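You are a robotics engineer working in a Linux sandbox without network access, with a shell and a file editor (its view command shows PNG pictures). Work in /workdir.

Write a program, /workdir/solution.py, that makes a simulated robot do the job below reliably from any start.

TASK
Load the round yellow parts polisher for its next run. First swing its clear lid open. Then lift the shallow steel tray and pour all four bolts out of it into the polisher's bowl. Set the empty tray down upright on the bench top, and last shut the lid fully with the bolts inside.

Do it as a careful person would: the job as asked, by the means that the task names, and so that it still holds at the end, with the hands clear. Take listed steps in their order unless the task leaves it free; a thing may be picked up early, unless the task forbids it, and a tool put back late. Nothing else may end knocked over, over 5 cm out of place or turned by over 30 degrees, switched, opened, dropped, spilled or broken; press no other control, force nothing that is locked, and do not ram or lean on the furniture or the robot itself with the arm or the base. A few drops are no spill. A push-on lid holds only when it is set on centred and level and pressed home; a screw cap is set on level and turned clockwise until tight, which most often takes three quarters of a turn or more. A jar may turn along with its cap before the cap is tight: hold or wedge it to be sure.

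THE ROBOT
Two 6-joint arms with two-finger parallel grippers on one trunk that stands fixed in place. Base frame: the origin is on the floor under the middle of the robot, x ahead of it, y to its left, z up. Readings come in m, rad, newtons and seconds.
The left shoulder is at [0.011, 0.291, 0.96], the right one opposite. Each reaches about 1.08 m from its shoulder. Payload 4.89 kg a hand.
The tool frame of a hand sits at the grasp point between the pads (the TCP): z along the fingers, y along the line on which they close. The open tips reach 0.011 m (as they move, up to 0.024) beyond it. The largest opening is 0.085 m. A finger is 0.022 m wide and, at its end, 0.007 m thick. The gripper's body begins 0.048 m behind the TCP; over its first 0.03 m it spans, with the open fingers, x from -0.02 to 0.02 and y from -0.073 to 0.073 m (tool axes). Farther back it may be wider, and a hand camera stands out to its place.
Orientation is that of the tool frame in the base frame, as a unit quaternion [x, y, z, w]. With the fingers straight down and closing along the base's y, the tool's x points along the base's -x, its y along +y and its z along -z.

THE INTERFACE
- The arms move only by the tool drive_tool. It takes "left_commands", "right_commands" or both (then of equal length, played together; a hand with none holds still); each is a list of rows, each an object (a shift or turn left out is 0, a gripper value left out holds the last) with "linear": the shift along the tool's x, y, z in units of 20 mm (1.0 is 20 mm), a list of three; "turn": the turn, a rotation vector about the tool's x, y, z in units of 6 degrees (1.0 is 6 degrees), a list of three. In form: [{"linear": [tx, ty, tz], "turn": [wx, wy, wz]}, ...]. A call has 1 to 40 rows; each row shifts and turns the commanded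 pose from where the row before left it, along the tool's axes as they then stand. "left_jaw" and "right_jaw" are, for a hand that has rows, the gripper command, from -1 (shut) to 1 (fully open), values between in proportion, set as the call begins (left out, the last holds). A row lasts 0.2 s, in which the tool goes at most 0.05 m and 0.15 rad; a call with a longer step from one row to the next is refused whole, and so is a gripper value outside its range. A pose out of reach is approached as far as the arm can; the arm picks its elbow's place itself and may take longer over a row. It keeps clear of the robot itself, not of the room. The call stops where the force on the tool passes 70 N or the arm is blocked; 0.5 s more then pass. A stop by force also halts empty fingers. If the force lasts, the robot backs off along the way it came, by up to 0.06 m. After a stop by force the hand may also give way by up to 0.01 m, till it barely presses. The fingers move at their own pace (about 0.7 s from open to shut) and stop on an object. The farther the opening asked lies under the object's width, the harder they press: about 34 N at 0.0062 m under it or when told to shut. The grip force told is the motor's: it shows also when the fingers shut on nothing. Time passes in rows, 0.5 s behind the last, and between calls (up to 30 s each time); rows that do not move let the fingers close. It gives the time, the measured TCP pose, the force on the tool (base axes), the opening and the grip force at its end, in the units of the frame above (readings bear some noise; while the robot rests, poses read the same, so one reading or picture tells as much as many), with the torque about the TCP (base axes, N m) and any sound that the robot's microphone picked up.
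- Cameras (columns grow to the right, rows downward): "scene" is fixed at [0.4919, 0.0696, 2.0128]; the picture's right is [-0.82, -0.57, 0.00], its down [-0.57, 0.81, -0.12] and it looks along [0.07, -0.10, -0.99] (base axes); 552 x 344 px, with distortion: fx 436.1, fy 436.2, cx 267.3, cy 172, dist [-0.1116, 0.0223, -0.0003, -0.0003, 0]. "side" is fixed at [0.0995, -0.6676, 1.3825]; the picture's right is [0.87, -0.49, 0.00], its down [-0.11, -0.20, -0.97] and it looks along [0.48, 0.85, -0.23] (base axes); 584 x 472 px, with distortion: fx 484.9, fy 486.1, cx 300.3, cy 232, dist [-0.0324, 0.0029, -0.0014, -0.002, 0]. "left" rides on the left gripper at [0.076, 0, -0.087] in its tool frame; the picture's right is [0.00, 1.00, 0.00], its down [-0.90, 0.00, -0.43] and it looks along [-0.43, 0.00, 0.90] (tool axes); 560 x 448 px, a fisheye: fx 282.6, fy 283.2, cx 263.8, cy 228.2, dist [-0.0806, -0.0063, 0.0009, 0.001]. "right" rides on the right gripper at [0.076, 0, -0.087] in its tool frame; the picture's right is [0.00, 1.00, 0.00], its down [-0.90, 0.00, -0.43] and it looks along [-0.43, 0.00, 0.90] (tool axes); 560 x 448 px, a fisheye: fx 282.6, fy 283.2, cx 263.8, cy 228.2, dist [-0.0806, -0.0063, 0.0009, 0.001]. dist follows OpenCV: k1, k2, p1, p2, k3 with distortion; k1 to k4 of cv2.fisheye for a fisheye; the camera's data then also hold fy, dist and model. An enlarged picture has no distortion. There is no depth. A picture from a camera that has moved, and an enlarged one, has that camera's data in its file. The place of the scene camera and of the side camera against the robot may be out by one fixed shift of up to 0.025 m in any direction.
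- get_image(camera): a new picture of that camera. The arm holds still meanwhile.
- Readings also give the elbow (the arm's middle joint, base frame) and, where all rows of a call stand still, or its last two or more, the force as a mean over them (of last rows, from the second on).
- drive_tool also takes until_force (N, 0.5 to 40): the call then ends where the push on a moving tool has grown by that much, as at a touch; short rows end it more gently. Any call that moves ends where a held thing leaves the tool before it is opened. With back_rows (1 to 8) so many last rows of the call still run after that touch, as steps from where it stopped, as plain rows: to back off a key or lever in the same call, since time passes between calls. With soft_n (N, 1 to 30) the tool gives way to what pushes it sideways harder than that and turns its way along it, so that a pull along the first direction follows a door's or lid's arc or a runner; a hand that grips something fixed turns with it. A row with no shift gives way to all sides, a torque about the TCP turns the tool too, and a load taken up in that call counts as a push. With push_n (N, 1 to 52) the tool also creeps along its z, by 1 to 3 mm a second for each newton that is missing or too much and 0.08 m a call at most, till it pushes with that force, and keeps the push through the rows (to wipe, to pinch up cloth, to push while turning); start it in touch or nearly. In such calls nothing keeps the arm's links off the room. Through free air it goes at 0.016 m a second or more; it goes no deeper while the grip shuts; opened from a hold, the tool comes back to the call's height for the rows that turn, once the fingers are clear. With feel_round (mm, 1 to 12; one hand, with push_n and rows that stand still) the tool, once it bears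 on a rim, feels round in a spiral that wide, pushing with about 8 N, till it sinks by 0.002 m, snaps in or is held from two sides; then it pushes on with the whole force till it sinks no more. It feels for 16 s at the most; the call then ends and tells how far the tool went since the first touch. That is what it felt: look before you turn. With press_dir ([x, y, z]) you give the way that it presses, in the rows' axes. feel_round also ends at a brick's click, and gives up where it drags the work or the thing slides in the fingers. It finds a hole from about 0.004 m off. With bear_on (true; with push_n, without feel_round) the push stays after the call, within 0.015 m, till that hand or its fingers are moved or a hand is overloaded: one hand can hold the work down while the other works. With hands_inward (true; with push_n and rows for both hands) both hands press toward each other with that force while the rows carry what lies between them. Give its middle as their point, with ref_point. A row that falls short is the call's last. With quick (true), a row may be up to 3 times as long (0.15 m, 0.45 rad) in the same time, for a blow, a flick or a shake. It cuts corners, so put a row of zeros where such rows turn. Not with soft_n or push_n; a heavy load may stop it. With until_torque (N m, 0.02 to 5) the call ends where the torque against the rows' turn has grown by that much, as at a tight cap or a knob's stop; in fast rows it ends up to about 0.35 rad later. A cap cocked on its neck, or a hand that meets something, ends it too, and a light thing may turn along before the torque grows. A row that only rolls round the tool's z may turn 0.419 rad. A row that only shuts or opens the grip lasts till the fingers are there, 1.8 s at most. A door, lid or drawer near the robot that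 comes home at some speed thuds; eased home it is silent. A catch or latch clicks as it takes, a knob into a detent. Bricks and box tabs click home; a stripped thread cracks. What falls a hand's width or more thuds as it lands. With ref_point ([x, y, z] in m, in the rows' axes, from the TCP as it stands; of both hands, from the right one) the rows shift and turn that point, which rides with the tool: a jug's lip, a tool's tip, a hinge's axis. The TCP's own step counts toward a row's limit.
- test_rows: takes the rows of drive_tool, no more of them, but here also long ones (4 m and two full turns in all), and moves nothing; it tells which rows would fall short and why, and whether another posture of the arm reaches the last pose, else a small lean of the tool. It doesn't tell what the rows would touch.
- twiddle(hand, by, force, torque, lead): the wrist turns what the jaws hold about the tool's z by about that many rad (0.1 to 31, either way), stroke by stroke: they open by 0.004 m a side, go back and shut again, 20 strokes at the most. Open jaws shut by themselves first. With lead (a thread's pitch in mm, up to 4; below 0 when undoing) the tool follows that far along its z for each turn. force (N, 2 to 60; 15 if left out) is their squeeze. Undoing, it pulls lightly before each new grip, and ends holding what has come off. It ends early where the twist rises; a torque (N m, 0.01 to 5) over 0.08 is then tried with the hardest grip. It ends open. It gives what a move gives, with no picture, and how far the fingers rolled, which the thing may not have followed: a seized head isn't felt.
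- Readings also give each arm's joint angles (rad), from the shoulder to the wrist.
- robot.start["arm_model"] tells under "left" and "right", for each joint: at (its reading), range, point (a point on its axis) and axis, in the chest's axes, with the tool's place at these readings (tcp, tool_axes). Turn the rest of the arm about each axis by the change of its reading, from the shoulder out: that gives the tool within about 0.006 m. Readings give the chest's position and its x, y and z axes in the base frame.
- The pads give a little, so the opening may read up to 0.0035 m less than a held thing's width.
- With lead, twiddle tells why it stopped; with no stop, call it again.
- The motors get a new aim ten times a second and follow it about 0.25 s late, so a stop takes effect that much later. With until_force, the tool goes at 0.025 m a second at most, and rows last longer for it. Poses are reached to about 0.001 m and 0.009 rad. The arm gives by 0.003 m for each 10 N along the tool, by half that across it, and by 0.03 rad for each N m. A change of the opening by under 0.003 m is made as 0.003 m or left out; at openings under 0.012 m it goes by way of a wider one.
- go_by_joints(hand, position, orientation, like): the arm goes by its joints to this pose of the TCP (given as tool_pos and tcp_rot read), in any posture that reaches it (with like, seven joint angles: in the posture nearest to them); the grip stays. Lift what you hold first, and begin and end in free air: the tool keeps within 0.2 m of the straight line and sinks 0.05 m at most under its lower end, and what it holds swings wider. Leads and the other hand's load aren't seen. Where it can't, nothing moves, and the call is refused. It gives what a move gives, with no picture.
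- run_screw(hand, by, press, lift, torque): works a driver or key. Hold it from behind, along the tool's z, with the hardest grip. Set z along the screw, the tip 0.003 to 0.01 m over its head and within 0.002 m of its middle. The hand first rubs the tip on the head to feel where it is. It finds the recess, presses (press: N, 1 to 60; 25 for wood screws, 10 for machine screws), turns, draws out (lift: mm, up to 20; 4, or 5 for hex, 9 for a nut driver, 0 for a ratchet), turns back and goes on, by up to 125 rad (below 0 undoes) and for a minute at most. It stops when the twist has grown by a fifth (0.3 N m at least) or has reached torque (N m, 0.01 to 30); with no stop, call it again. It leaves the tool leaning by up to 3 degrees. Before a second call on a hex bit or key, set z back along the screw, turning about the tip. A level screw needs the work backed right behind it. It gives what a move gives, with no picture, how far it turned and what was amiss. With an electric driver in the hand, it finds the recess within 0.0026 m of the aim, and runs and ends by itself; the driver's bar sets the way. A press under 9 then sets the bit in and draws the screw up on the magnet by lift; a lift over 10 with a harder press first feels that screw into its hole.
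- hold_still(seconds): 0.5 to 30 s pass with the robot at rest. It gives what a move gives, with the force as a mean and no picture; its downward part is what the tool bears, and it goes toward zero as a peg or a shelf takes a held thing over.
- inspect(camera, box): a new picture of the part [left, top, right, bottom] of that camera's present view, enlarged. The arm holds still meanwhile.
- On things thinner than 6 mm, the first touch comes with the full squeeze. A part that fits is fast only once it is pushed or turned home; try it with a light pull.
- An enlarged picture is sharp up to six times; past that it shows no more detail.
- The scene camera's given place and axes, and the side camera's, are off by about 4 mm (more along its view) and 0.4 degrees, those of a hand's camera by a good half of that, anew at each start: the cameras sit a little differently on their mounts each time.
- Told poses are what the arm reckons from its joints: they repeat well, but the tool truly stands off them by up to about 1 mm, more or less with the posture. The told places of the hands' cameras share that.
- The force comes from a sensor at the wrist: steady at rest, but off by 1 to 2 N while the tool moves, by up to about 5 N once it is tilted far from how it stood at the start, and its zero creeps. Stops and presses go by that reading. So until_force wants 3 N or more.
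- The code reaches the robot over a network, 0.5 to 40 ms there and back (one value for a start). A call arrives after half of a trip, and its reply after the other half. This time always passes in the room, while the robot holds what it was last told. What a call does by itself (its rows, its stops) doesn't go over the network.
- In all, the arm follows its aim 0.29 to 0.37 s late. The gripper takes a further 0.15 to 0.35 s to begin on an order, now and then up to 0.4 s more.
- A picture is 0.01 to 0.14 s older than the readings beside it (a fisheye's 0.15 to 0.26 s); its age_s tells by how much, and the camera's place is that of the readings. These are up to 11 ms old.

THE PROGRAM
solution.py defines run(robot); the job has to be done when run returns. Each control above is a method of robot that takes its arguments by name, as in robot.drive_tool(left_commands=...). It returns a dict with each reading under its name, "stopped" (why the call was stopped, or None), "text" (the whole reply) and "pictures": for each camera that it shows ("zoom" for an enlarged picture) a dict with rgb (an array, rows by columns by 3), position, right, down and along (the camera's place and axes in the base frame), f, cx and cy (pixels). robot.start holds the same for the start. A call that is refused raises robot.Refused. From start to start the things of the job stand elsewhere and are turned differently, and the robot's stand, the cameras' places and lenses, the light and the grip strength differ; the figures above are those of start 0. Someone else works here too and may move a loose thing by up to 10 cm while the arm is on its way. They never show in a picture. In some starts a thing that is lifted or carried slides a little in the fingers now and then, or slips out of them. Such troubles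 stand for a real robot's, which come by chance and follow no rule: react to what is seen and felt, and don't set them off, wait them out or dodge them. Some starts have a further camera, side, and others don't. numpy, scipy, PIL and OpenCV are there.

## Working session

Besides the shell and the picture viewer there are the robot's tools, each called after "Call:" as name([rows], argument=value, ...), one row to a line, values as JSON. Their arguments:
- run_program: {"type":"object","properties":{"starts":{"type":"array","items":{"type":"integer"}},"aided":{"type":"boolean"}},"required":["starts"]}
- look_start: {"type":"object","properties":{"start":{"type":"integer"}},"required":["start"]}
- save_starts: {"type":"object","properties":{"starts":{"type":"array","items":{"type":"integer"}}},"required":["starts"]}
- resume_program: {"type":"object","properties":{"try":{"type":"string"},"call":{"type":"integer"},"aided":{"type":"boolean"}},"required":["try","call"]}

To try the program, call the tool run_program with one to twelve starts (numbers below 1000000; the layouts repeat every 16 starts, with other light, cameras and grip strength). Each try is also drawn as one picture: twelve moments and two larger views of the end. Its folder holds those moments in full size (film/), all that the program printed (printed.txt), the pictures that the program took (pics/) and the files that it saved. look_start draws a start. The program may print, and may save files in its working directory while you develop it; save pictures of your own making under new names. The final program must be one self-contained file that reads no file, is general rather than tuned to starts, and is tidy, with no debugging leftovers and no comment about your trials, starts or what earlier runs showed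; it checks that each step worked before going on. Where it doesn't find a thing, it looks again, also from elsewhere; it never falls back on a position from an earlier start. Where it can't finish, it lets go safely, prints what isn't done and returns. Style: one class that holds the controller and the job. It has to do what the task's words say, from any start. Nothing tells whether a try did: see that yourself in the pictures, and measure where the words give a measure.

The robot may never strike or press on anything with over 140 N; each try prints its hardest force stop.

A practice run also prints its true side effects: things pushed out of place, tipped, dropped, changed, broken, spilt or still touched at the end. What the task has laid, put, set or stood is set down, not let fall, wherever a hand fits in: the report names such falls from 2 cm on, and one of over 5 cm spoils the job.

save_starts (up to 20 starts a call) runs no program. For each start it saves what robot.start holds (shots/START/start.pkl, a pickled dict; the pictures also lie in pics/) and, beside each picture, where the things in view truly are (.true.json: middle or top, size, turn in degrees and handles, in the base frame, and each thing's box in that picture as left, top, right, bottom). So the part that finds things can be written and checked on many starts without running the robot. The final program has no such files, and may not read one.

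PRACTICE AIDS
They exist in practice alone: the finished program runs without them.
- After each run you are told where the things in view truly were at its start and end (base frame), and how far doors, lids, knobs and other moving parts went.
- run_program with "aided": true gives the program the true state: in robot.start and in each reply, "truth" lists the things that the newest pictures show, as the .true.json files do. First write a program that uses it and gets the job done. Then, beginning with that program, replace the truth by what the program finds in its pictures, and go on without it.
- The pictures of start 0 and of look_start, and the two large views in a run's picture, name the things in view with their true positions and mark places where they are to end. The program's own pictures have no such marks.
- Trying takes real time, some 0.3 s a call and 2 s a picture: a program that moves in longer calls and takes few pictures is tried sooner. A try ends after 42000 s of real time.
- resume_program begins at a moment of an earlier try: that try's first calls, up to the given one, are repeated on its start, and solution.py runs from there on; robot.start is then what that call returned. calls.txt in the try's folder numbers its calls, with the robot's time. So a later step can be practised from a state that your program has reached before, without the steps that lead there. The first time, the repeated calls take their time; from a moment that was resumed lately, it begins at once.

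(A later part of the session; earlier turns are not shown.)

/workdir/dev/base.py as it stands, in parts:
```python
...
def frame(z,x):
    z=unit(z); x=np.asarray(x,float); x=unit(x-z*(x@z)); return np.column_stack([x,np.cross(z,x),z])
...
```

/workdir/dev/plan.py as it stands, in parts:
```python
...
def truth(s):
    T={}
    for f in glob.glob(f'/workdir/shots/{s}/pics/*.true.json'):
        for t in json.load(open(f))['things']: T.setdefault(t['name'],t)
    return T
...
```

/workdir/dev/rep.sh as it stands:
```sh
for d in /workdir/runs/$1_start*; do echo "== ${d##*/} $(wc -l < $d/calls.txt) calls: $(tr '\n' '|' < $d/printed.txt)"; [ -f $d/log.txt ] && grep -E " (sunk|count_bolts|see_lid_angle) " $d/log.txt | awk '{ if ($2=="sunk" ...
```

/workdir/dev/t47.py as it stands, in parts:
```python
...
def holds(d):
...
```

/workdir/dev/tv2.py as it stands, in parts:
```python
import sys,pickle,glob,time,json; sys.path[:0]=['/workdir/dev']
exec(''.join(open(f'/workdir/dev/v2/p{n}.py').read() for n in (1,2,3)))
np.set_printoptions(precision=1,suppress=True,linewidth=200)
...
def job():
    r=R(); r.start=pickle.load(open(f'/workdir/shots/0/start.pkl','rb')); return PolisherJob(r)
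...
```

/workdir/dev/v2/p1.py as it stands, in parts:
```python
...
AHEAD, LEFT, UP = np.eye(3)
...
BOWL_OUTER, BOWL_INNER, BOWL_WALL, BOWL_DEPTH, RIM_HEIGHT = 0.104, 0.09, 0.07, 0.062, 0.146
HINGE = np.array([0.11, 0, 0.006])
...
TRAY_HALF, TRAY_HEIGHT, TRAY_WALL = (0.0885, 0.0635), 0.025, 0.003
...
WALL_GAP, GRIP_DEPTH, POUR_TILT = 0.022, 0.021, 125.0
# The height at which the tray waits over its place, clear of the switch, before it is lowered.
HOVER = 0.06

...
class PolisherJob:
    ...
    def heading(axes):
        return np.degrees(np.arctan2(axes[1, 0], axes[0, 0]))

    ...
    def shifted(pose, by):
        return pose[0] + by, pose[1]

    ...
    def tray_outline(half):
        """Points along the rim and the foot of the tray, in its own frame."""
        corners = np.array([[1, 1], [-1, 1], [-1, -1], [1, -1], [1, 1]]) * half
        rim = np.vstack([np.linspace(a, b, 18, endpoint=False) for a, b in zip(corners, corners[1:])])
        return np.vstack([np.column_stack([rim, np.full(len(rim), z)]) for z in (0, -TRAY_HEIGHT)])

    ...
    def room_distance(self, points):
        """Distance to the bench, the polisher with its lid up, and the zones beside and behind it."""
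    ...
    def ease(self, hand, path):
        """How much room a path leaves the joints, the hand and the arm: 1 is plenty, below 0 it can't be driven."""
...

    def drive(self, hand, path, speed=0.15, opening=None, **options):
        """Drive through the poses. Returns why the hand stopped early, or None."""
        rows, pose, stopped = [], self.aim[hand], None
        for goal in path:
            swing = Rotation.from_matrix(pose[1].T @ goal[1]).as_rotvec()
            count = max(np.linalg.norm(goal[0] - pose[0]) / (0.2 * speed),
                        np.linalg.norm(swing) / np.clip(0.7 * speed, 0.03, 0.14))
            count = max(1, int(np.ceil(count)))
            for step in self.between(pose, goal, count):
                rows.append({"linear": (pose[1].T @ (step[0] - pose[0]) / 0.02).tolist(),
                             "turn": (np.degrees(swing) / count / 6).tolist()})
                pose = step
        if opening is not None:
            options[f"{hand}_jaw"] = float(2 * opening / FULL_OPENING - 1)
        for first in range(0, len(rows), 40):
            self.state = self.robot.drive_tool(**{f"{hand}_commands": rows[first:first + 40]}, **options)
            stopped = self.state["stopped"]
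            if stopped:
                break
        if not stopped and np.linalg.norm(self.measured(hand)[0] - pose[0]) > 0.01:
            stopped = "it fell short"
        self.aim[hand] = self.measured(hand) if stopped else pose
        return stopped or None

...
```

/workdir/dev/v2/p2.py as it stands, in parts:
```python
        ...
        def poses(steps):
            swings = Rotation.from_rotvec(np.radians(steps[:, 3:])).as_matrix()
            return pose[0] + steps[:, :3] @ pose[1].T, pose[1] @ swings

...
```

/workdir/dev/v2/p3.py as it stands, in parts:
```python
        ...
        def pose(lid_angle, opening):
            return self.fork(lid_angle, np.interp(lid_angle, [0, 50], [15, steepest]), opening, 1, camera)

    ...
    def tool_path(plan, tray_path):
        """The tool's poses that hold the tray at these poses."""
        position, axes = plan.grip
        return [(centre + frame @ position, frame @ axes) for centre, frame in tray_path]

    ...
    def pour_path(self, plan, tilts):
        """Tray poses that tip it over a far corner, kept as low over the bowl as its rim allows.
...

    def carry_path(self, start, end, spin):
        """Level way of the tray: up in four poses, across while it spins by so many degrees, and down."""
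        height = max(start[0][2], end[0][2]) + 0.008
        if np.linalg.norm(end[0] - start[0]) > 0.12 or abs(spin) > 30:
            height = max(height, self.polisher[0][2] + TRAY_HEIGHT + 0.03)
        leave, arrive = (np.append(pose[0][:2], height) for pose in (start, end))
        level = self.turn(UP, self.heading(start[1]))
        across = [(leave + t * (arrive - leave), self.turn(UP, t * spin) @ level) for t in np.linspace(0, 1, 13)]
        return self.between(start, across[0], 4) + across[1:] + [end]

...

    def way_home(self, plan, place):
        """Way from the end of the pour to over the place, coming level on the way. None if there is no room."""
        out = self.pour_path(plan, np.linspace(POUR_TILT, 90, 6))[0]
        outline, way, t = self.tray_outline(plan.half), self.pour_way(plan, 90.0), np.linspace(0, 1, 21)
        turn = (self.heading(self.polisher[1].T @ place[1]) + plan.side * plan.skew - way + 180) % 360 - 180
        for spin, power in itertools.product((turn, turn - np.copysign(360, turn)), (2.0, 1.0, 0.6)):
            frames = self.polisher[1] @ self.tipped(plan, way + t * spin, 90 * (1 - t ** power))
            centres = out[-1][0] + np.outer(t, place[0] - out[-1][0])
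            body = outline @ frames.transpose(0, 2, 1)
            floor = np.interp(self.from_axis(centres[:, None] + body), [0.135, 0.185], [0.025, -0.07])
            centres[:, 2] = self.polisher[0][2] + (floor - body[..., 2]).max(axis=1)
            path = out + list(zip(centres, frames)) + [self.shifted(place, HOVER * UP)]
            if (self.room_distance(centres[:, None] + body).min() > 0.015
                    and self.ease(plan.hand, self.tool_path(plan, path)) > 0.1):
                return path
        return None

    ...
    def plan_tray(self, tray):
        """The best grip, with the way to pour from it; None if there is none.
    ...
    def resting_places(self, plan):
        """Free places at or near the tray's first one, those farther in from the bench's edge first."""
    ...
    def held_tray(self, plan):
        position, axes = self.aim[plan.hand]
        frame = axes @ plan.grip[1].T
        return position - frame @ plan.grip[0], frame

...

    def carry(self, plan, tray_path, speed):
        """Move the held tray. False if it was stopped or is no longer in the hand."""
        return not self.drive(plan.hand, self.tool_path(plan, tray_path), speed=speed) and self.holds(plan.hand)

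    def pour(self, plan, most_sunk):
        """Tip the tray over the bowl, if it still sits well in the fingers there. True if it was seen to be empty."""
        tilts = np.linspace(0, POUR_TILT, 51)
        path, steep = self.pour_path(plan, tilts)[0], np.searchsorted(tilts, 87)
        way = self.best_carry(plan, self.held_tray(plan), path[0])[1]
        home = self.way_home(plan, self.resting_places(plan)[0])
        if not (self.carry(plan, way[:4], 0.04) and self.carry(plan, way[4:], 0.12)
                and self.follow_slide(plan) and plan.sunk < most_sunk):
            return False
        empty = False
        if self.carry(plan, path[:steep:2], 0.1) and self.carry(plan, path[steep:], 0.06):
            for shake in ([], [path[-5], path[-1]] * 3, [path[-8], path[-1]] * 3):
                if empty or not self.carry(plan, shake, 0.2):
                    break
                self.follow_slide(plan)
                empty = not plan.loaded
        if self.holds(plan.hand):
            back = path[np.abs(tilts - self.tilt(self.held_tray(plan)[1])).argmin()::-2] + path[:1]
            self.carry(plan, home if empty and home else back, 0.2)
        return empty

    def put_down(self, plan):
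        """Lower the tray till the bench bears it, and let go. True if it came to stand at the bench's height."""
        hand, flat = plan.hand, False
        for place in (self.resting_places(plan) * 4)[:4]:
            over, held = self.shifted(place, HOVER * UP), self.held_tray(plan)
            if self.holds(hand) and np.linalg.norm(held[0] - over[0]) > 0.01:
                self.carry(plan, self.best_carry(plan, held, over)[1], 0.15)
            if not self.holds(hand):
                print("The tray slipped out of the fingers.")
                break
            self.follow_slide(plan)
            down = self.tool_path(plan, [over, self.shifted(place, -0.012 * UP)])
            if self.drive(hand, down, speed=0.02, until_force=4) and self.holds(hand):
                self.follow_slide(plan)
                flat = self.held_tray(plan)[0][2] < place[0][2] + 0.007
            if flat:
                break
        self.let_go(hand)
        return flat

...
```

```bash
cd /workdir; cp -r dev/v2 dev/v2_run020; python3 - <<'E'
def sub(f,a,b):
    s=open(f).read(); assert s.count(a)==1,(f,a,s.count(a)); open(f,'w').write(s.replace(a,b))
p1,p2,p3=(f'/workdir/dev/v2/p{n}.py' for n in (1,2,3))
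s=open(p3).read(); a=s.index('    def carry_path('); b=s.index('    def way_home(')
s=s[:a]+'''    def carry_path(self, start, end, spin, low=False):
        """Level way of the tray: up, across and down.

        It spins by so many degrees on its way across or, with low, while it hovers at the lower end.
        """
        (*leave, first), (*arrive, last) = start[0], end[0]
        top, hover = max(first, last) + 0.008, self.polisher[0][2] - RIM_HEIGHT + TRAY_HEIGHT + HOVER
        if np.linalg.norm(end[0] - start[0]) > 0.12 or abs(spin) > 30:
            top = max(top, self.polisher[0][2] + TRAY_HEIGHT + 0.03)
        stops = [(*leave, first, 0), (*leave, top, 0), (*arrive, top, spin)]
        if low and first < last:
            stops[1:2] = (*leave, hover, 0), (*leave, hover, spin), (*leave, top, spin)
        elif low:
            stops[2:] = (*arrive, top, 0), (*arrive, hover, 0), (*arrive, hover, spin)
        steps = np.vstack([np.linspace(a, b, int(np.max(np.abs(np.subtract(b, a)) / [0.04, 0.04, 0.04, 14])) + 2)[1:]
                           for a, b in zip(stops, stops[1:])])
        return list(zip(steps[:, :3], self.turn(UP, self.heading(start[1]) + steps[:, 3]))) + [end]

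    def best_carry(self, plan, start, end):
        """The room that the better of the two ways round leaves, and its spin."""
        spin = (self.heading(end[1]) - self.heading(start[1]) + 180) % 360 - 180
        short, long = ((self.ease(plan.hand, self.tool_path(plan, [start] + self.carry_path(start, end, turn))), turn)
                       for turn in (spin, spin - np.copysign(360, spin)))
        return short if short[0] > 0.2 else max(short, long)

    def way_to(self, plan, end):
        """The way on which to carry the held tray: close over the bench while it spins, if there is room."""
        start = self.held_tray(plan)
        spin = self.best_carry(plan, start, end)[1]
        path = self.carry_path(start, end, spin, low=True)
        swept = np.vstack([centre + self.tray_outline(plan.half) @ frame.T for centre, frame in path[1:]])
        roomy = self.room_distance(swept).min() > 0.012 and self.ease(plan.hand, self.tool_path(plan, path)) > 0.1
        return path if roomy else self.carry_path(start, end, spin)

'''+s[b:]
open(p3,'w').write(s)
sub(p3,'''        way = self.best_carry(plan, self.held_tray(plan), path[0])[1]
''','')
sub(p3,'''        if not (self.carry(plan, way[:4], 0.04) and self.carry(plan, way[4:], 0.12)
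''','''        if not (self.carry(plan, self.way_to(plan, path[0]), 0.12, climb=0.04)
''')
sub(p3,'''    def carry(self, plan, tray_path, speed):
        """Move the held tray. False if it was stopped or is no longer in the hand."""
        return not self.drive(plan.hand, self.tool_path(plan, tray_path), speed=speed) and self.holds(plan.hand)
''','''    def carry(self, plan, tray_path, speed, **options):
        """Move the held tray. False if it was stopped or is no longer in the hand."""
        return not self.drive(plan.hand, self.tool_path(plan, tray_path), speed, **options) and self.holds(plan.hand)
''')
sub(p3,'''            over, held = self.shifted(place, HOVER * UP), self.held_tray(plan)
            if self.holds(hand) and np.linalg.norm(held[0] - over[0]) > 0.01:
                self.carry(plan, self.best_carry(plan, held, over)[1], 0.15)
''','''            over = self.shifted(place, HOVER * UP)
            if self.holds(hand) and np.linalg.norm(self.held_tray(plan)[0] - over[0]) > 0.01:
                self.carry(plan, self.way_to(plan, over), 0.15)
''')
sub(p1,'''    def drive(self, hand, path, speed=0.15, opening=None, **options):
        """Drive through the poses. Returns why the hand stopped early, or None."""
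''','''    def drive(self, hand, path, speed=0.15, climb=np.inf, opening=None, **options):
        """Drive through the poses, rising no faster than climb. Returns why the hand stopped early, or None."""
''')
sub(p1,'''            count = max(np.linalg.norm(goal[0] - pose[0]) / (0.2 * speed),
''','''            count = max(np.linalg.norm(goal[0] - pose[0]) / (0.2 * speed), (goal[0][2] - pose[0][2]) / (0.2 * climb),
''')
sub(p1,'''# The height at which the tray waits over its place, clear of the switch, before it is lowered.
''','''# The height over the bench at which the held tray is spun or looked at: low, yet clear of the switch.
''')
E
cat > dev/t48.py <<'E'
exec(open('/workdir/dev/tv2.py').read())
from plan import truth
np.set_printoptions(precision=3,suppress=True,linewidth=200)
j=job()
for s in range(16):
    T=truth(s); C=np.array(T['polisher lid']['pivot'])-HINGE; t=T['steel parts tray']; j.polisher=C,np.eye(3)
    P=np.r_[t['centre'][:2],.925]; F=j.turn(UP,float(t['yaw'])); p=j.plan_tray((P,F)); j.home=P,F
    pour,_=j.pour_path(p,np.linspace(0,POUR_TILT,11)); line=f'{s} {(P-C)[:2]} {p.hand} {p.side} {p.lean} {p.skew} {p.ways}'
    for a,b in ((j.shifted(p.stand,.012*UP),pour[0]),(j.shifted(pour[0],-.015*UP),j.shifted(j.resting_places(p)[0],HOVER*UP))):
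        j.aim[p.hand]=j.tool_path(p,[a])[0]; r,spin=j.best_carry(p,a,b); low=j.carry_path(a,b,spin,True)
        sw=np.vstack([c+j.tray_outline(p.half)@f.T for c,f in low[1:]])
        line+=f' | spin {spin:.0f} room {r:.2f} low {j.ease(p.hand,j.tool_path(p,low)):.2f} gap {j.room_distance(sw).min():.3f} {len(j.way_to(p,b))==len(low)}'
    print(line)
E
python3 dev/t48.py
```

```text
0 [-0.246 -0.065] right -1 40.0 45.0 (45.0, 135.0) | spin 63 room 1.00 low 1.00 gap 0.021 True | spin -63 room 1.00 low 1.00 gap 0.004 False
1 [-0.274  0.046] right -1 40.0 45.0 (45.0, 120.0) | spin 11 room 1.00 low 1.00 gap 0.022 True | spin -11 room 1.00 low 1.00 gap 0.030 True
2 [-0.265 -0.157] left 1 40.0 45.0 (45.0, 150.0) | spin 1 room 1.00 low 1.00 gap 0.022 True | spin -1 room 1.00 low 1.00 gap 0.030 True
3 [-0.291 -0.084] right -1 40.0 60.0 (60.0, 120.0) | spin 33 room 1.00 low 1.00 gap 0.022 True | spin -33 room 1.00 low 1.00 gap 0.029 True
4 [-0.273 -0.106] right -1 40.0 45.0 (45.0, 135.0) | spin 25 room 1.00 low 1.00 gap 0.022 True | spin -25 room 1.00 low 1.00 gap 0.029 True
5 [-0.243  0.02 ] left 1 40.0 60.0 (75.0, 150.0) | spin -9 room 1.00 low 1.00 gap 0.012 True | spin 9 room 1.00 low 1.00 gap 0.012 True
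6 [-0.241 -0.133] right -1 40.0 45.0 (45.0, 120.0) | spin 25 room 1.00 low 1.00 gap 0.022 True | spin -25 room 1.00 low 1.00 gap 0.023 True
7 [-0.23  -0.147] left -1 40.0 45.0 (90.0, 150.0) | spin 49 room 0.36 low 0.61 gap -0.008 False | spin -49 room 1.00 low 0.61 gap 0.000 False
8 [-0.271 -0.067] right -1 40.0 45.0 (45.0, 135.0) | spin 51 room 1.00 low 1.00 gap 0.022 True | spin -51 room 1.00 low 1.00 gap 0.016 True
9 [-0.275 -0.144] right -1 40.0 45.0 (45.0, 120.0) | spin 97 room 1.00 low 1.00 gap 0.022 True | spin -97 room 1.00 low 1.00 gap 0.030 True
10 [-0.284 -0.121] right -1 40.0 60.0 (60.0, 135.0) | spin 29 room 1.00 low 1.00 gap 0.022 True | spin -29 room 1.00 low 1.00 gap 0.030 True
11 [-0.234  0.018] left 1 40.0 45.0 (45.0, 150.0) | spin 5 room 0.90 low 0.90 gap 0.021 True | spin -5 room 0.90 low 0.90 gap 0.021 True
12 [-0.264 -0.174] left 1 40.0 45.0 (45.0, 150.0) | spin -9 room 1.00 low 1.00 gap 0.022 True | spin 9 room 1.00 low 1.00 gap 0.030 True
13 [-0.252 -0.138] left 1 40.0 60.0 (75.0, 150.0) | spin -8 room 1.00 low 1.00 gap 0.022 True | spin 8 room 1.00 low 1.00 gap 0.027 True
14 [-0.231 -0.104] left 1 40.0 60.0 (75.0, 150.0) | spin -6 room 1.00 low 1.00 gap 0.022 True | spin 6 room 1.00 low 1.00 gap 0.030 True
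15 [-0.26  -0.113] right -1 40.0 60.0 (60.0, 150.0) | spin 28 room 1.00 low 1.00 gap 0.022 True | spin -28 room 1.00 low 1.00 gap 0.030 True
```

```bash
cd /workdir; python3 - <<'E'
def sub(f,a,b):
    s=open(f).read(); assert s.count(a)==1,(f,a,s.count(a)); open(f,'w').write(s.replace(a,b))
p3='/workdir/dev/v2/p3.py'
sub(p3,'''        swept = np.vstack([centre + self.tray_outline(plan.half) @ frame.T for centre, frame in path[1:]])
        roomy = self.room_distance(swept).min() > 0.012 and self.ease(plan.hand, self.tool_path(plan, path)) > 0.1
        return path if roomy else self.carry_path(start, end, spin)
''','''        swept = np.vstack([centre + self.tray_outline(plan.half) @ frame.T for centre, frame in path])
        gap = self.room_distance(swept[swept[:, 2] < self.polisher[0][2]]).min(initial=1.0)
        roomy = gap > 0.012 and self.ease(plan.hand, self.tool_path(plan, path)) > 0.1
        return path if roomy else self.carry_path(start, end, spin)
''')
sub('/workdir/dev/t48.py',"for c,f in low[1:]])","for c,f in low]); sw=sw[sw[:,2]<C[2]]")
E
python3 dev/t48.py | cut -d'|' -f2,3; (python3 dev/rp2.py 48 1 0.012 & python3 dev/rp2.py 80 3 0.1; wait)
```

```text
 spin 63 room 1.00 low 1.00 gap 0.021 True | spin -63 room 1.00 low 1.00 gap 0.004 False
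 spin 11 room 1.00 low 1.00 gap 0.036 True | spin -11 room 1.00 low 1.00 gap 0.031 True
 spin 1 room 1.00 low 1.00 gap 0.036 True | spin -1 room 1.00 low 1.00 gap 0.035 True
 spin 33 room 1.00 low 1.00 gap 0.036 True | spin -33 room 1.00 low 1.00 gap 0.029 True
 spin 25 room 1.00 low 1.00 gap 0.036 True | spin -25 room 1.00 low 1.00 gap 0.029 True
 spin -9 room 1.00 low 1.00 gap 0.011 False | spin 9 room 1.00 low 1.00 gap 0.012 True
 spin 25 room 1.00 low 1.00 gap 0.036 True | spin -25 room 1.00 low 1.00 gap 0.023 True
 spin 49 room 0.36 low 0.61 gap 0.036 True | spin -49 room 1.00 low 0.61 gap 0.048 True
 spin 51 room 1.00 low 1.00 gap 0.036 True | spin -51 room 1.00 low 1.00 gap 0.016 True
 spin 97 room 1.00 low 1.00 gap 0.036 True | spin -97 room 1.00 low 1.00 gap 0.038 True
 spin 29 room 1.00 low 1.00 gap 0.036 True | spin -29 room 1.00 low 1.00 gap 0.035 True
 spin 5 room 0.90 low 0.90 gap 0.021 True | spin -5 room 0.90 low 0.90 gap 0.021 True
 spin -9 room 1.00 low 1.00 gap 0.036 True | spin 9 room 1.00 low 1.00 gap 0.043 True
 spin -8 room 1.00 low 1.00 gap 0.036 True | spin 8 room 1.00 low 1.00 gap 0.027 True
 spin -6 room 1.00 low 1.00 gap 0.036 True | spin 6 room 1.00 low 1.00 gap 0.037 True
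 spin 28 room 1.00 low 1.00 gap 0.036 True | spin -28 room 1.00 low 1.00 gap 0.030 True
7 [-0.239 -0.14  -0.121] -96 0.27  left 0.0 -1 40.0 45.0 (60.0, 150.0)
7 [-0.224 -0.142 -0.121] -97 0.17  right 0.0 -1 25.0 60.0 (45.0, 120.0)
[0.165 0.261 0.462 0.748 0.894 1.   ] no way home 0 9.905784368515015
9 [-0.249 -0.119 -0.121] 101 0.23  left 180.0 -1 40.0 45.0 (75.0, 150.0)
[0.234 0.665 0.711 0.783 0.947 1.   ] no way home 0 16.60747456550598
```

```bash
cd /workdir; cat dev/v2/dbg.py > dev/v2/x.py; cat >> dev/v2/x.py <<'E'
class Back(Dbg):
    first=True
    def pour(self,plan,most):
        most,self.first=(-1 if self.first else most),False
        return super().pour(plan,most)
def run(robot):
    Back(robot).run()
E
sh dev/mk.sh x.py
```

```text
1056 final.py
```

Call:
run_program(starts=[20391,57,64,59])

```text
start 20391: the program ran to its end; ended at 326 s after 132 calls; force stops 0; side effects: none; picture: runs/021_start20391/film.png
truly, at the start (base frame, m): polisher lid middle [0.811, 0.08, 1.049], turned to -0.0 degrees (shut 0.0, open 95.0); steel parts tray middle [0.59, -0.067, 0.912], turned -94.0 degrees; polisher bowl top [0.82, 0.08, 0.984], turned -90.0 degrees; cover bolt middle [0.572, -0.006, 0.907], turned -4.0 degrees; cover bolt middle [0.571, -0.028, 0.907], turned 2.0 degrees; cover bolt middle [0.569, -0.05, 0.907], turned -4.0 degrees; cover bolt middle [0.568, -0.072, 0.907], turned 2.0 degrees; wash bench top top [0.725, 0.5, 0.9], turned -90.0 degrees
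truly, at the end (base frame, m): polisher lid middle [0.811, 0.08, 1.049], turned to -0.0 degrees (shut 0.0, open 95.0); steel parts tray middle [0.592, -0.069, 0.912], turned -94.0 degrees; polisher bowl top [0.82, 0.08, 0.984], turned -90.0 degrees; cover bolt middle [0.797, 0.108, 0.988], turned -147.0 degrees; cover bolt middle [0.803, 0.094, 0.989], turned -167.0 degrees; cover bolt middle [0.786, 0.071, 0.988], turned -55.0 degrees; cover bolt middle [0.777, 0.119, 0.988], turned -22.0 degrees; wash bench top top [0.725, 0.5, 0.9], turned -90.0 degrees
truly, parts that move: polisher lid turns from 0 (shut) to 95 (open) degrees: -0 at the start, -0 to 93.8 on the way, -0 at the end; polisher switch turns from -12 (shut) to 12 (open) degrees: -12 at the start, -12 to -12 on the way, -12 at the end; polisher disc turns from 0 (shut) to 360 (open) degrees: -0 at the start, -0 to -0 on the way, -0 at the end; ultrasonic start key slides from 0 (shut) to 4 (open) mm: -0 at the start, -0 to -0 on the way, -0 at the end; eight millimetre o-rings drawer slides from 0 (shut) to 115 (open) mm: 0 at the start, 0 to 0 on the way, 0 at the end; eighteen millimetre o-rings drawer slides from 0 (shut) to 115 (open) mm: -0 at the start, -0 to -0 on the way, -0 at the end; twenty millimetre oil seals drawer slides from 0 (shut) to 115 (open) mm: 0 at the start, 0 to 0 on the way, 0 at the end; ten millimetre sump rings drawer slides from 0 (shut) to 115 (open) mm: 0 at the start, 0 to 0 on the way, 0 at the end
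The tray isn't empty yet; taking it anew.
The tray isn't empty yet; taking it anew.
Done.

start 57: the program ran to its end; ended at 372 s after 162 calls; force stops 0; side effects: parts tray was dropped, not set down; picture: runs/021_start57/film.png
truly, at the start (base frame, m): polisher lid middle [0.761, 0.03, 1.049], turned to -0.0 degrees (shut 0.0, open 95.0); steel parts tray middle [0.495, -0.114, 0.912], turned 83.0 degrees; polisher bowl top [0.77, 0.03, 0.984], turned -90.0 degrees; cover bolt middle [0.51, -0.176, 0.907], turned 173.0 degrees; cover bolt middle [0.512, -0.154, 0.907], turned 179.0 degrees; cover bolt middle [0.515, -0.133, 0.907], turned 173.0 degrees; cover bolt middle [0.517, -0.111, 0.907], turned 179.0 degrees; wash bench top top [0.675, 0.45, 0.9], turned -90.0 degrees
truly, at the end (base frame, m): polisher lid middle [0.884, 0.03, 1.172], turned to 93.4 degrees (shut 0.0, open 95.0); steel parts tray middle [0.526, -0.098, 0.917], turned 83.0 degrees; polisher bowl top [0.77, 0.03, 0.984], turned -90.0 degrees; cover bolt middle [0.448, -0.18, 0.904], turned -119.0 degrees; cover bolt middle [0.473, -0.175, 0.914], turned 174.0 degrees; cover bolt middle [0.474, -0.167, 0.913], turned -178.0 degrees; cover bolt middle [0.502, -0.144, 0.913], turned 65.0 degrees; wash bench top top [0.675, 0.45, 0.9], turned -90.0 degrees
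truly, parts that move: polisher lid turns from 0 (shut) to 95 (open) degrees: -0 at the start, -0 to 93.4 on the way, 93.4 at the end; polisher switch turns from -12 (shut) to 12 (open) degrees: -12 at the start, -12 to -12 on the way, -12 at the end; polisher disc turns from 0 (shut) to 360 (open) degrees: -0 at the start, -0 to -0 on the way, 0 at the end; ultrasonic start key slides from 0 (shut) to 4 (open) mm: -0 at the start, -0 to -0 on the way, -0 at the end; eight millimetre o-rings drawer slides from 0 (shut) to 115 (open) mm: 0 at the start, 0 to 0 on the way, 0 at the end; eighteen millimetre o-rings drawer slides from 0 (shut) to 115 (open) mm: -0 at the start, -0 to -0 on the way, -0 at the end; twenty millimetre oil seals drawer slides from 0 (shut) to 115 (open) mm: 0 at the start, 0 to 0 on the way, 0 at the end; ten millimetre sump rings drawer slides from 0 (shut) to 115 (open) mm: 0 at the start, 0 to 0 on the way, 0 at the end
The tray isn't empty yet; taking it anew.
The tray isn't empty yet; taking it anew.
The tray slipped out of the fingers.
The tray isn't empty yet; taking it anew.
The tray slipped out of the fingers.
The tray isn't empty yet; taking it anew.
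The tray isn't empty yet; taking it anew.
Stopped: the right hand was stopped on its way (it fell short).
Not done, or not seen to be done: pour all the bolts into the bowl; set the tray down; shut the lid.

start 64: the program ran to its end; ended at 243 s after 93 calls; force stops 0; side effects: none; picture: runs/021_start64/film.png
truly, at the start (base frame, m): polisher lid middle [0.711, 0.03, 1.049], turned to -0.0 degrees (shut 0.0, open 95.0); steel parts tray middle [0.474, -0.035, 0.912], turned 117.0 degrees; polisher bowl top [0.72, 0.03, 0.984], turned -90.0 degrees; cover bolt middle [0.521, -0.078, 0.907], turned -153.0 degrees; cover bolt middle [0.511, -0.059, 0.907], turned -147.0 degrees; cover bolt middle [0.501, -0.039, 0.907], turned -153.0 degrees; cover bolt middle [0.491, -0.019, 0.907], turned -147.0 degrees; wash bench top top [0.625, 0.45, 0.9], turned -90.0 degrees
truly, at the end (base frame, m): polisher lid middle [0.711, 0.03, 1.049], turned to -0.0 degrees (shut 0.0, open 95.0); steel parts tray middle [0.496, -0.03, 0.912], turned 118.0 degrees; cover bolt middle [0.686, 0.028, 0.993], turned -69.0 degrees; cover bolt middle [0.695, 0.032, 0.988], turned 60.0 degrees; cover bolt middle [0.672, 0.041, 0.987], turned 79.0 degrees; cover bolt middle [0.718, 0.016, 0.989], turned -10.0 degrees; wash bench top top [0.625, 0.45, 0.9], turned -90.0 degrees
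truly, parts that move: polisher lid turns from 0 (shut) to 95 (open) degrees: -0 at the start, -0 to 94.3 on the way, -0 at the end; polisher switch turns from -12 (shut) to 12 (open) degrees: -12 at the start, -12 to -12 on the way, -12 at the end; polisher disc turns from 0 (shut) to 360 (open) degrees: -0 at the start, -0 to -0 on the way, 0 at the end; ultrasonic start key slides from 0 (shut) to 4 (open) mm: -0 at the start, -0 to -0 on the way, -0 at the end; eight millimetre o-rings drawer slides from 0 (shut) to 115 (open) mm: 0 at the start, 0 to 0 on the way, 0 at the end; eighteen millimetre o-rings drawer slides from 0 (shut) to 115 (open) mm: -0 at the start, -0 to -0 on the way, -0 at the end
The tray slipped out of the fingers.
The tray isn't empty yet; taking it anew.
Done.

start 59: the program ran to its end; ended at 327 s after 127 calls; force stops 0; side effects: none; picture: runs/021_start59/film.png
truly, at the start (base frame, m): polisher lid middle [0.761, 0.08, 1.049], turned to -0.0 degrees (shut 0.0, open 95.0); steel parts tray middle [0.536, 0.098, 0.912], turned 175.0 degrees; cover bolt middle [0.598, 0.114, 0.907], turned -95.0 degrees; cover bolt middle [0.576, 0.116, 0.907], turned -89.0 degrees; cover bolt middle [0.554, 0.118, 0.907], turned -95.0 degrees; cover bolt middle [0.532, 0.12, 0.907], turned -89.0 degrees; wash bench top top [0.675, 0.5, 0.9], turned -90.0 degrees
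truly, at the end (base frame, m): polisher lid middle [0.761, 0.08, 1.049], turned to -0.0 degrees (shut 0.0, open 95.0); steel parts tray middle [0.532, 0.095, 0.912], turned 175.0 degrees; cover bolt middle [0.765, 0.017, 0.988], turned 116.0 degrees; cover bolt middle [0.725, 0.076, 0.988], turned -37.0 degrees; cover bolt middle [0.771, 0.054, 0.988], turned -140.0 degrees; cover bolt middle [0.779, 0.045, 0.987], turned 28.0 degrees; wash bench top top [0.675, 0.5, 0.9], turned -90.0 degrees
truly, parts that move: polisher lid turns from 0 (shut) to 95 (open) degrees: -0 at the start, -0 to 92.1 on the way, -0 at the end; polisher switch turns from -12 (shut) to 12 (open) degrees: -12 at the start, -12 to -12 on the way, -12 at the end; polisher disc turns from 0 (shut) to 360 (open) degrees: -0 at the start, -0 to -0 on the way, -0 at the end; ultrasonic start key slides from 0 (shut) to 4 (open) mm: -0 at the start, -0 to -0 on the way, -0 at the end; eight millimetre o-rings drawer slides from 0 (shut) to 115 (open) mm: 0 at the start, 0 to 0 on the way, 0 at the end; eighteen millimetre o-rings drawer slides from 0 (shut) to 115 (open) mm: -0 at the start, -0 to -0 on the way, -0 at the end
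The tray isn't empty yet; taking it anew.
The tray slipped out of the fingers.
The tray isn't empty yet; taking it anew.
Done.
```

```bash
cd /workdir; sh dev/rep.sh 021 | grep -v "^=="; grep -vE " (fit|settle|line_up|see_lid_angle) " runs/021_start57/log.txt | sed -n '/pinch/,$p' | sed -E 's/ M \[[^]]*\]//; s/ F \[[^]]*\]//' | grep -vE "op 0\.0(2[12]|8[45])[0-9]* *$" | cut -c1-140; for s in 64 59 20391; do echo == $s; grep -E "pinch|left the|no longer|slip|op 0\.000" runs/021_start$s/log.txt | sed -E 's/ M \[[^]]*\]//; s/ F \[[^]]*\]//' | cut -c1-150; done
```

```text
see=0.0 see=93.5 0.0/T/None 0.8/T/168.2 0.7/T/60.1 -0.3/T/1.1 0.0/T/-0.5 9.3/T/159.6 10.3/T/59.0 9.4/T/-1.4 0.0/T/0.2 3.2/T/165.8 -2.0/F/199.1 4.1/F/54.0 1.2/F/-0.4 cou=4 see=93.0 see=-0.5 
see=0.0 see=93.0 0.0/T/None 8.6/T/160.0 9.9/T/58.7 12.5/T/0.5 0.0/T/-0.3 15.0/T/153.6 15.0/T/60.0 15.4/T/-0.2 0.0/T/-0.4 0.0/T/0.3 0.0/T/0.2 13.4/T/155.2 13.4/T/60.0 5.5/T/6.0 
see=-0.5 see=89.5 0.0/T/None 7.2/T/154.5 8.4/T/58.8 5.7/T/0.8 0.0/T/0.1 0.0/T/-1.0 1.3/T/160.4 5.8/F/188.8 2.6/F/63.3 1.1/F/-0.4 cou=4 see=90.5 see=0.0 
see=0.0 see=94.5 0.0/T/None 0.0/T/0.0 -0.7/T/164.8 -1.9/F/179.4 -1.0/F/59.2 -2.3/F/0.8 cou=4 see=94.0 see=0.0 
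82.3 pinch True
82.3 askew False
95.0     right [0.6551, 0.1714, 1.0984] op 0.0032 
96.0   sunk 8.6 loaded True z over home 160.0
96.0 pour False
106.6     right [0.593, -0.0955, 0.9989] op 0.0032 
107.6   sunk 9.9 loaded True z over home 58.7
113.4     right [0.593, -0.0904, 0.9434] op 0.0029 stopped in row 19 (right hand): the force on the tool changed by as mu
114.5   sunk 12.5 loaded True z over home 0.5
120.7 put_down True
126.2 plan [ 0.5259 -0.0918  0.928 ] 85 ('right', 180.0, -1, 40.0, 45.0, (45.0, 120.0))
143.1     right [0.5917, -0.0906, 0.9283] op 0.0223 stopped in row 15 (right hand): the force on the tool changed by as mu
147.3     right [0.5917, -0.0903, 0.9307] op 0.0029 
148.4   sunk 0.0 loaded True z over home -0.3
149.9     right [0.5912, -0.0901, 0.942] op 0.0032 
151.0 pinch True
151.0 askew False
163.7     right [0.6539, 0.1723, 1.1] op 0.0036 
164.7   sunk 15.0 loaded True z over home 153.6
164.7 pour False
175.4     right [0.5933, -0.0919, 1.0044] op 0.005 
176.4   sunk 15.0 loaded True z over home 60.0
181.8     right [0.5937, -0.0923, 0.9455] op 0.0032 stopped in row 18 (right hand): the force on the tool changed by as mu
182.8   sunk 15.4 loaded True z over home -0.2
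189.0 put_down True
194.4 plan [ 0.5262 -0.0941  0.928 ] 86 ('right', 270.0, -1, 40.0, 60.0, (45.0, 120.0))
216.6     right [0.5269, -0.0075, 0.9286] op 0.022 stopped in row 15 (right hand): the force on the tool changed by as mu
220.9     right [0.5267, -0.0075, 0.9305] op 0.0029 
221.9   sunk 0.0 loaded True z over home -0.4
223.6     right [0.5267, -0.0084, 0.9428] op 0.0032 
224.6 pinch True
224.6 askew False
230.2     right [0.4975, -0.0141, 1.0816] op 0.0 stopped in row 26 (right hand): the held thing left the tool; the comm
230.2 pour False
235.1 put_down False
247.2 plan [ 0.5227 -0.0711  0.9269] 103 ('left', 180.0, -1, 40.0, 45.0, (75.0, 150.0))
273.6     left [0.5865, -0.0478, 0.9284] op 0.0223 stopped in row 15 (left hand): the force on the tool changed by as muc
277.9     left [0.5864, -0.0478, 0.9306] op 0.0029 
278.9   sunk 0.0 loaded True z over home 0.3
280.4     left [0.5861, -0.047, 0.9421] op 0.0032 
281.5 pinch True
281.5 askew False
282.7     left [0.5862, -0.0477, 0.97] op 0.0 stopped in row 5 (left hand): the held thing left the tool; the comman
282.7 pour False
287.6 put_down False
294.3 plan [ 0.5258 -0.071   0.9275] 105 ('right', 270.0, -1, 40.0, 60.0, (45.0, 120.0))
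317.9     right [0.4961, 0.0133, 0.9284] op 0.0216 stopped in row 15 (right hand): the force on the tool changed by as mu
321.9     right [0.4959, 0.0133, 0.9305] op 0.0032 
323.0   sunk 0.0 loaded True z over home 0.2
324.5     right [0.4963, 0.0137, 0.9421] op 0.0032 
325.6 pinch True
325.6 askew False
333.2     right [0.6365, 0.1965, 1.1] op 0.0036 
334.2   sunk 13.4 loaded True z over home 155.2
334.2 pour False
341.0     right [0.5244, -0.0078, 1.0036] op 0.0061 
342.0   sunk 13.4 loaded True z over home 60.0
347.4     right [0.5253, -0.0077, 0.941] op 0.0032 stopped in row 19 (right hand): the force on the tool changed by as mu
348.5   sunk 5.5 loaded True z over home 6.0
354.6 put_down True
365.5 plan [ 0.5233 -0.099   0.9275] 84 ('left', 270.0, 1, 40.0, 60.0, (60.0, 150.0))
371.6     right [0.2953, -0.4549, 1.3417] op 0.0853 it fell short
== 64
82.2 pinch True
83.7     right [0.5292, 0.0004, 0.9798] op 0.0 stopped in row 6 (right hand): the held thing left the tool; the comma
120.8 pinch True
== 59
85.3 pinch True
154.4 pinch True
155.9     left [0.5214, 0.0303, 0.9772] op 0.0 stopped in row 6 (left hand): the held thing left the tool; the comman
203.3 pinch True
== 20391
79.1 pinch True
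140.9 pinch True
209.3 pinch True
```

```bash
cd /workdir; cat > dev/t49.py <<'E'
import glob,re,numpy as np
out=[]
for f in sorted(glob.glob('/workdir/runs/0[12]*/log.txt')):
    e=[]
    for l in open(f):
        m=re.match(r'\s*([\d.]+)\s+(left|right) \[([^\]]*)\]',l)
        if not m: continue
        p=np.array(m[3].split(','),float); t=np.array([.3,.45 if m[2]=='left' else -.45,1.35]); d=np.linalg.norm(p-t)
        if d<.03: e.append(round(d*1000,1))
    if e: out.append((max(e),f[14:-8],e))
out.sort(reverse=True)
for o in out[:8]: print(o[1],[float(x) for x in o[2]])
print(len(out),np.percentile([o[0] for o in out],[50,75,90]))
E
python3 dev/t49.py; sed -n '/^341/,$p' runs/021_start57/log.txt | grep -v " fit " | cut -c1-170
```

```text
021_start57 [0.9, 0.9, 1.0, 1.2, 10.7]
015_start27 [0.6, 4.6, 7.4, 3.6, 1.7, 1.7]
021_start59 [0.9, 1.0, 5.8, 1.3, 2.0, 2.8]
021_start64 [0.7, 1.9, 5.7, 3.5]
013_start31 [0.5, 1.2, 4.8, 1.9]
014_start36 [0.1, 1.2, 4.7, 1.1]
014_start34 [0.9, 4.5]
018_start39 [0.6, 4.4]
36 [3.25 4.4  5.25]
341.0     right [0.5244, -0.0078, 1.0036] F [1.0, -2.3, -4.3] M [0.47, -0.08, 0.24] op 0.0061 
342.0     settle [ 0.7  -2.39 -4.11] True
342.0   sunk 13.4 loaded True z over home 60.0
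347.4     right [0.5253, -0.0077, 0.941] F [1.6, -2.5, -1.2] M [0.2, 0.15, 0.29] op 0.0032 stopped in row 19 (right hand): the force on the tool changed by as mu
348.5     settle [ 1.71 -2.1  -1.18] True
348.5   sunk 5.5 loaded True z over home 6.0
352.0     right [0.5251, -0.0079, 0.9413] F [1.6, -2.5, -1.6] M [0.29, -0.02, 0.25] op 0.022 
353.4     right [0.5241, -0.0084, 0.971] F [1.3, -2.5, -1.9] M [0.29, -0.07, 0.24] op 0.022 
354.6     right [0.5238, -0.0096, 1.0407] F [0.4, -2.0, -1.7] M [0.25, -0.15, 0.2] op 0.022 
354.6 put_down True
364.5     right [0.529, -0.017, 1.2472] F [0.3, 0.1, -0.2] M [0.01, 0.04, 0.01] op 0.0853 
365.5     settle [ 0.31  0.04 -0.15] True
365.5 plan [ 0.5233 -0.099   0.9275] 84 ('left', 270.0, 1, 40.0, 60.0, (60.0, 150.0))
371.6     right [0.2953, -0.4549, 1.3417] F [0.7, 0.4, -0.4] M [-0.03, 0.09, 0.02] op 0.0853 it fell short
```

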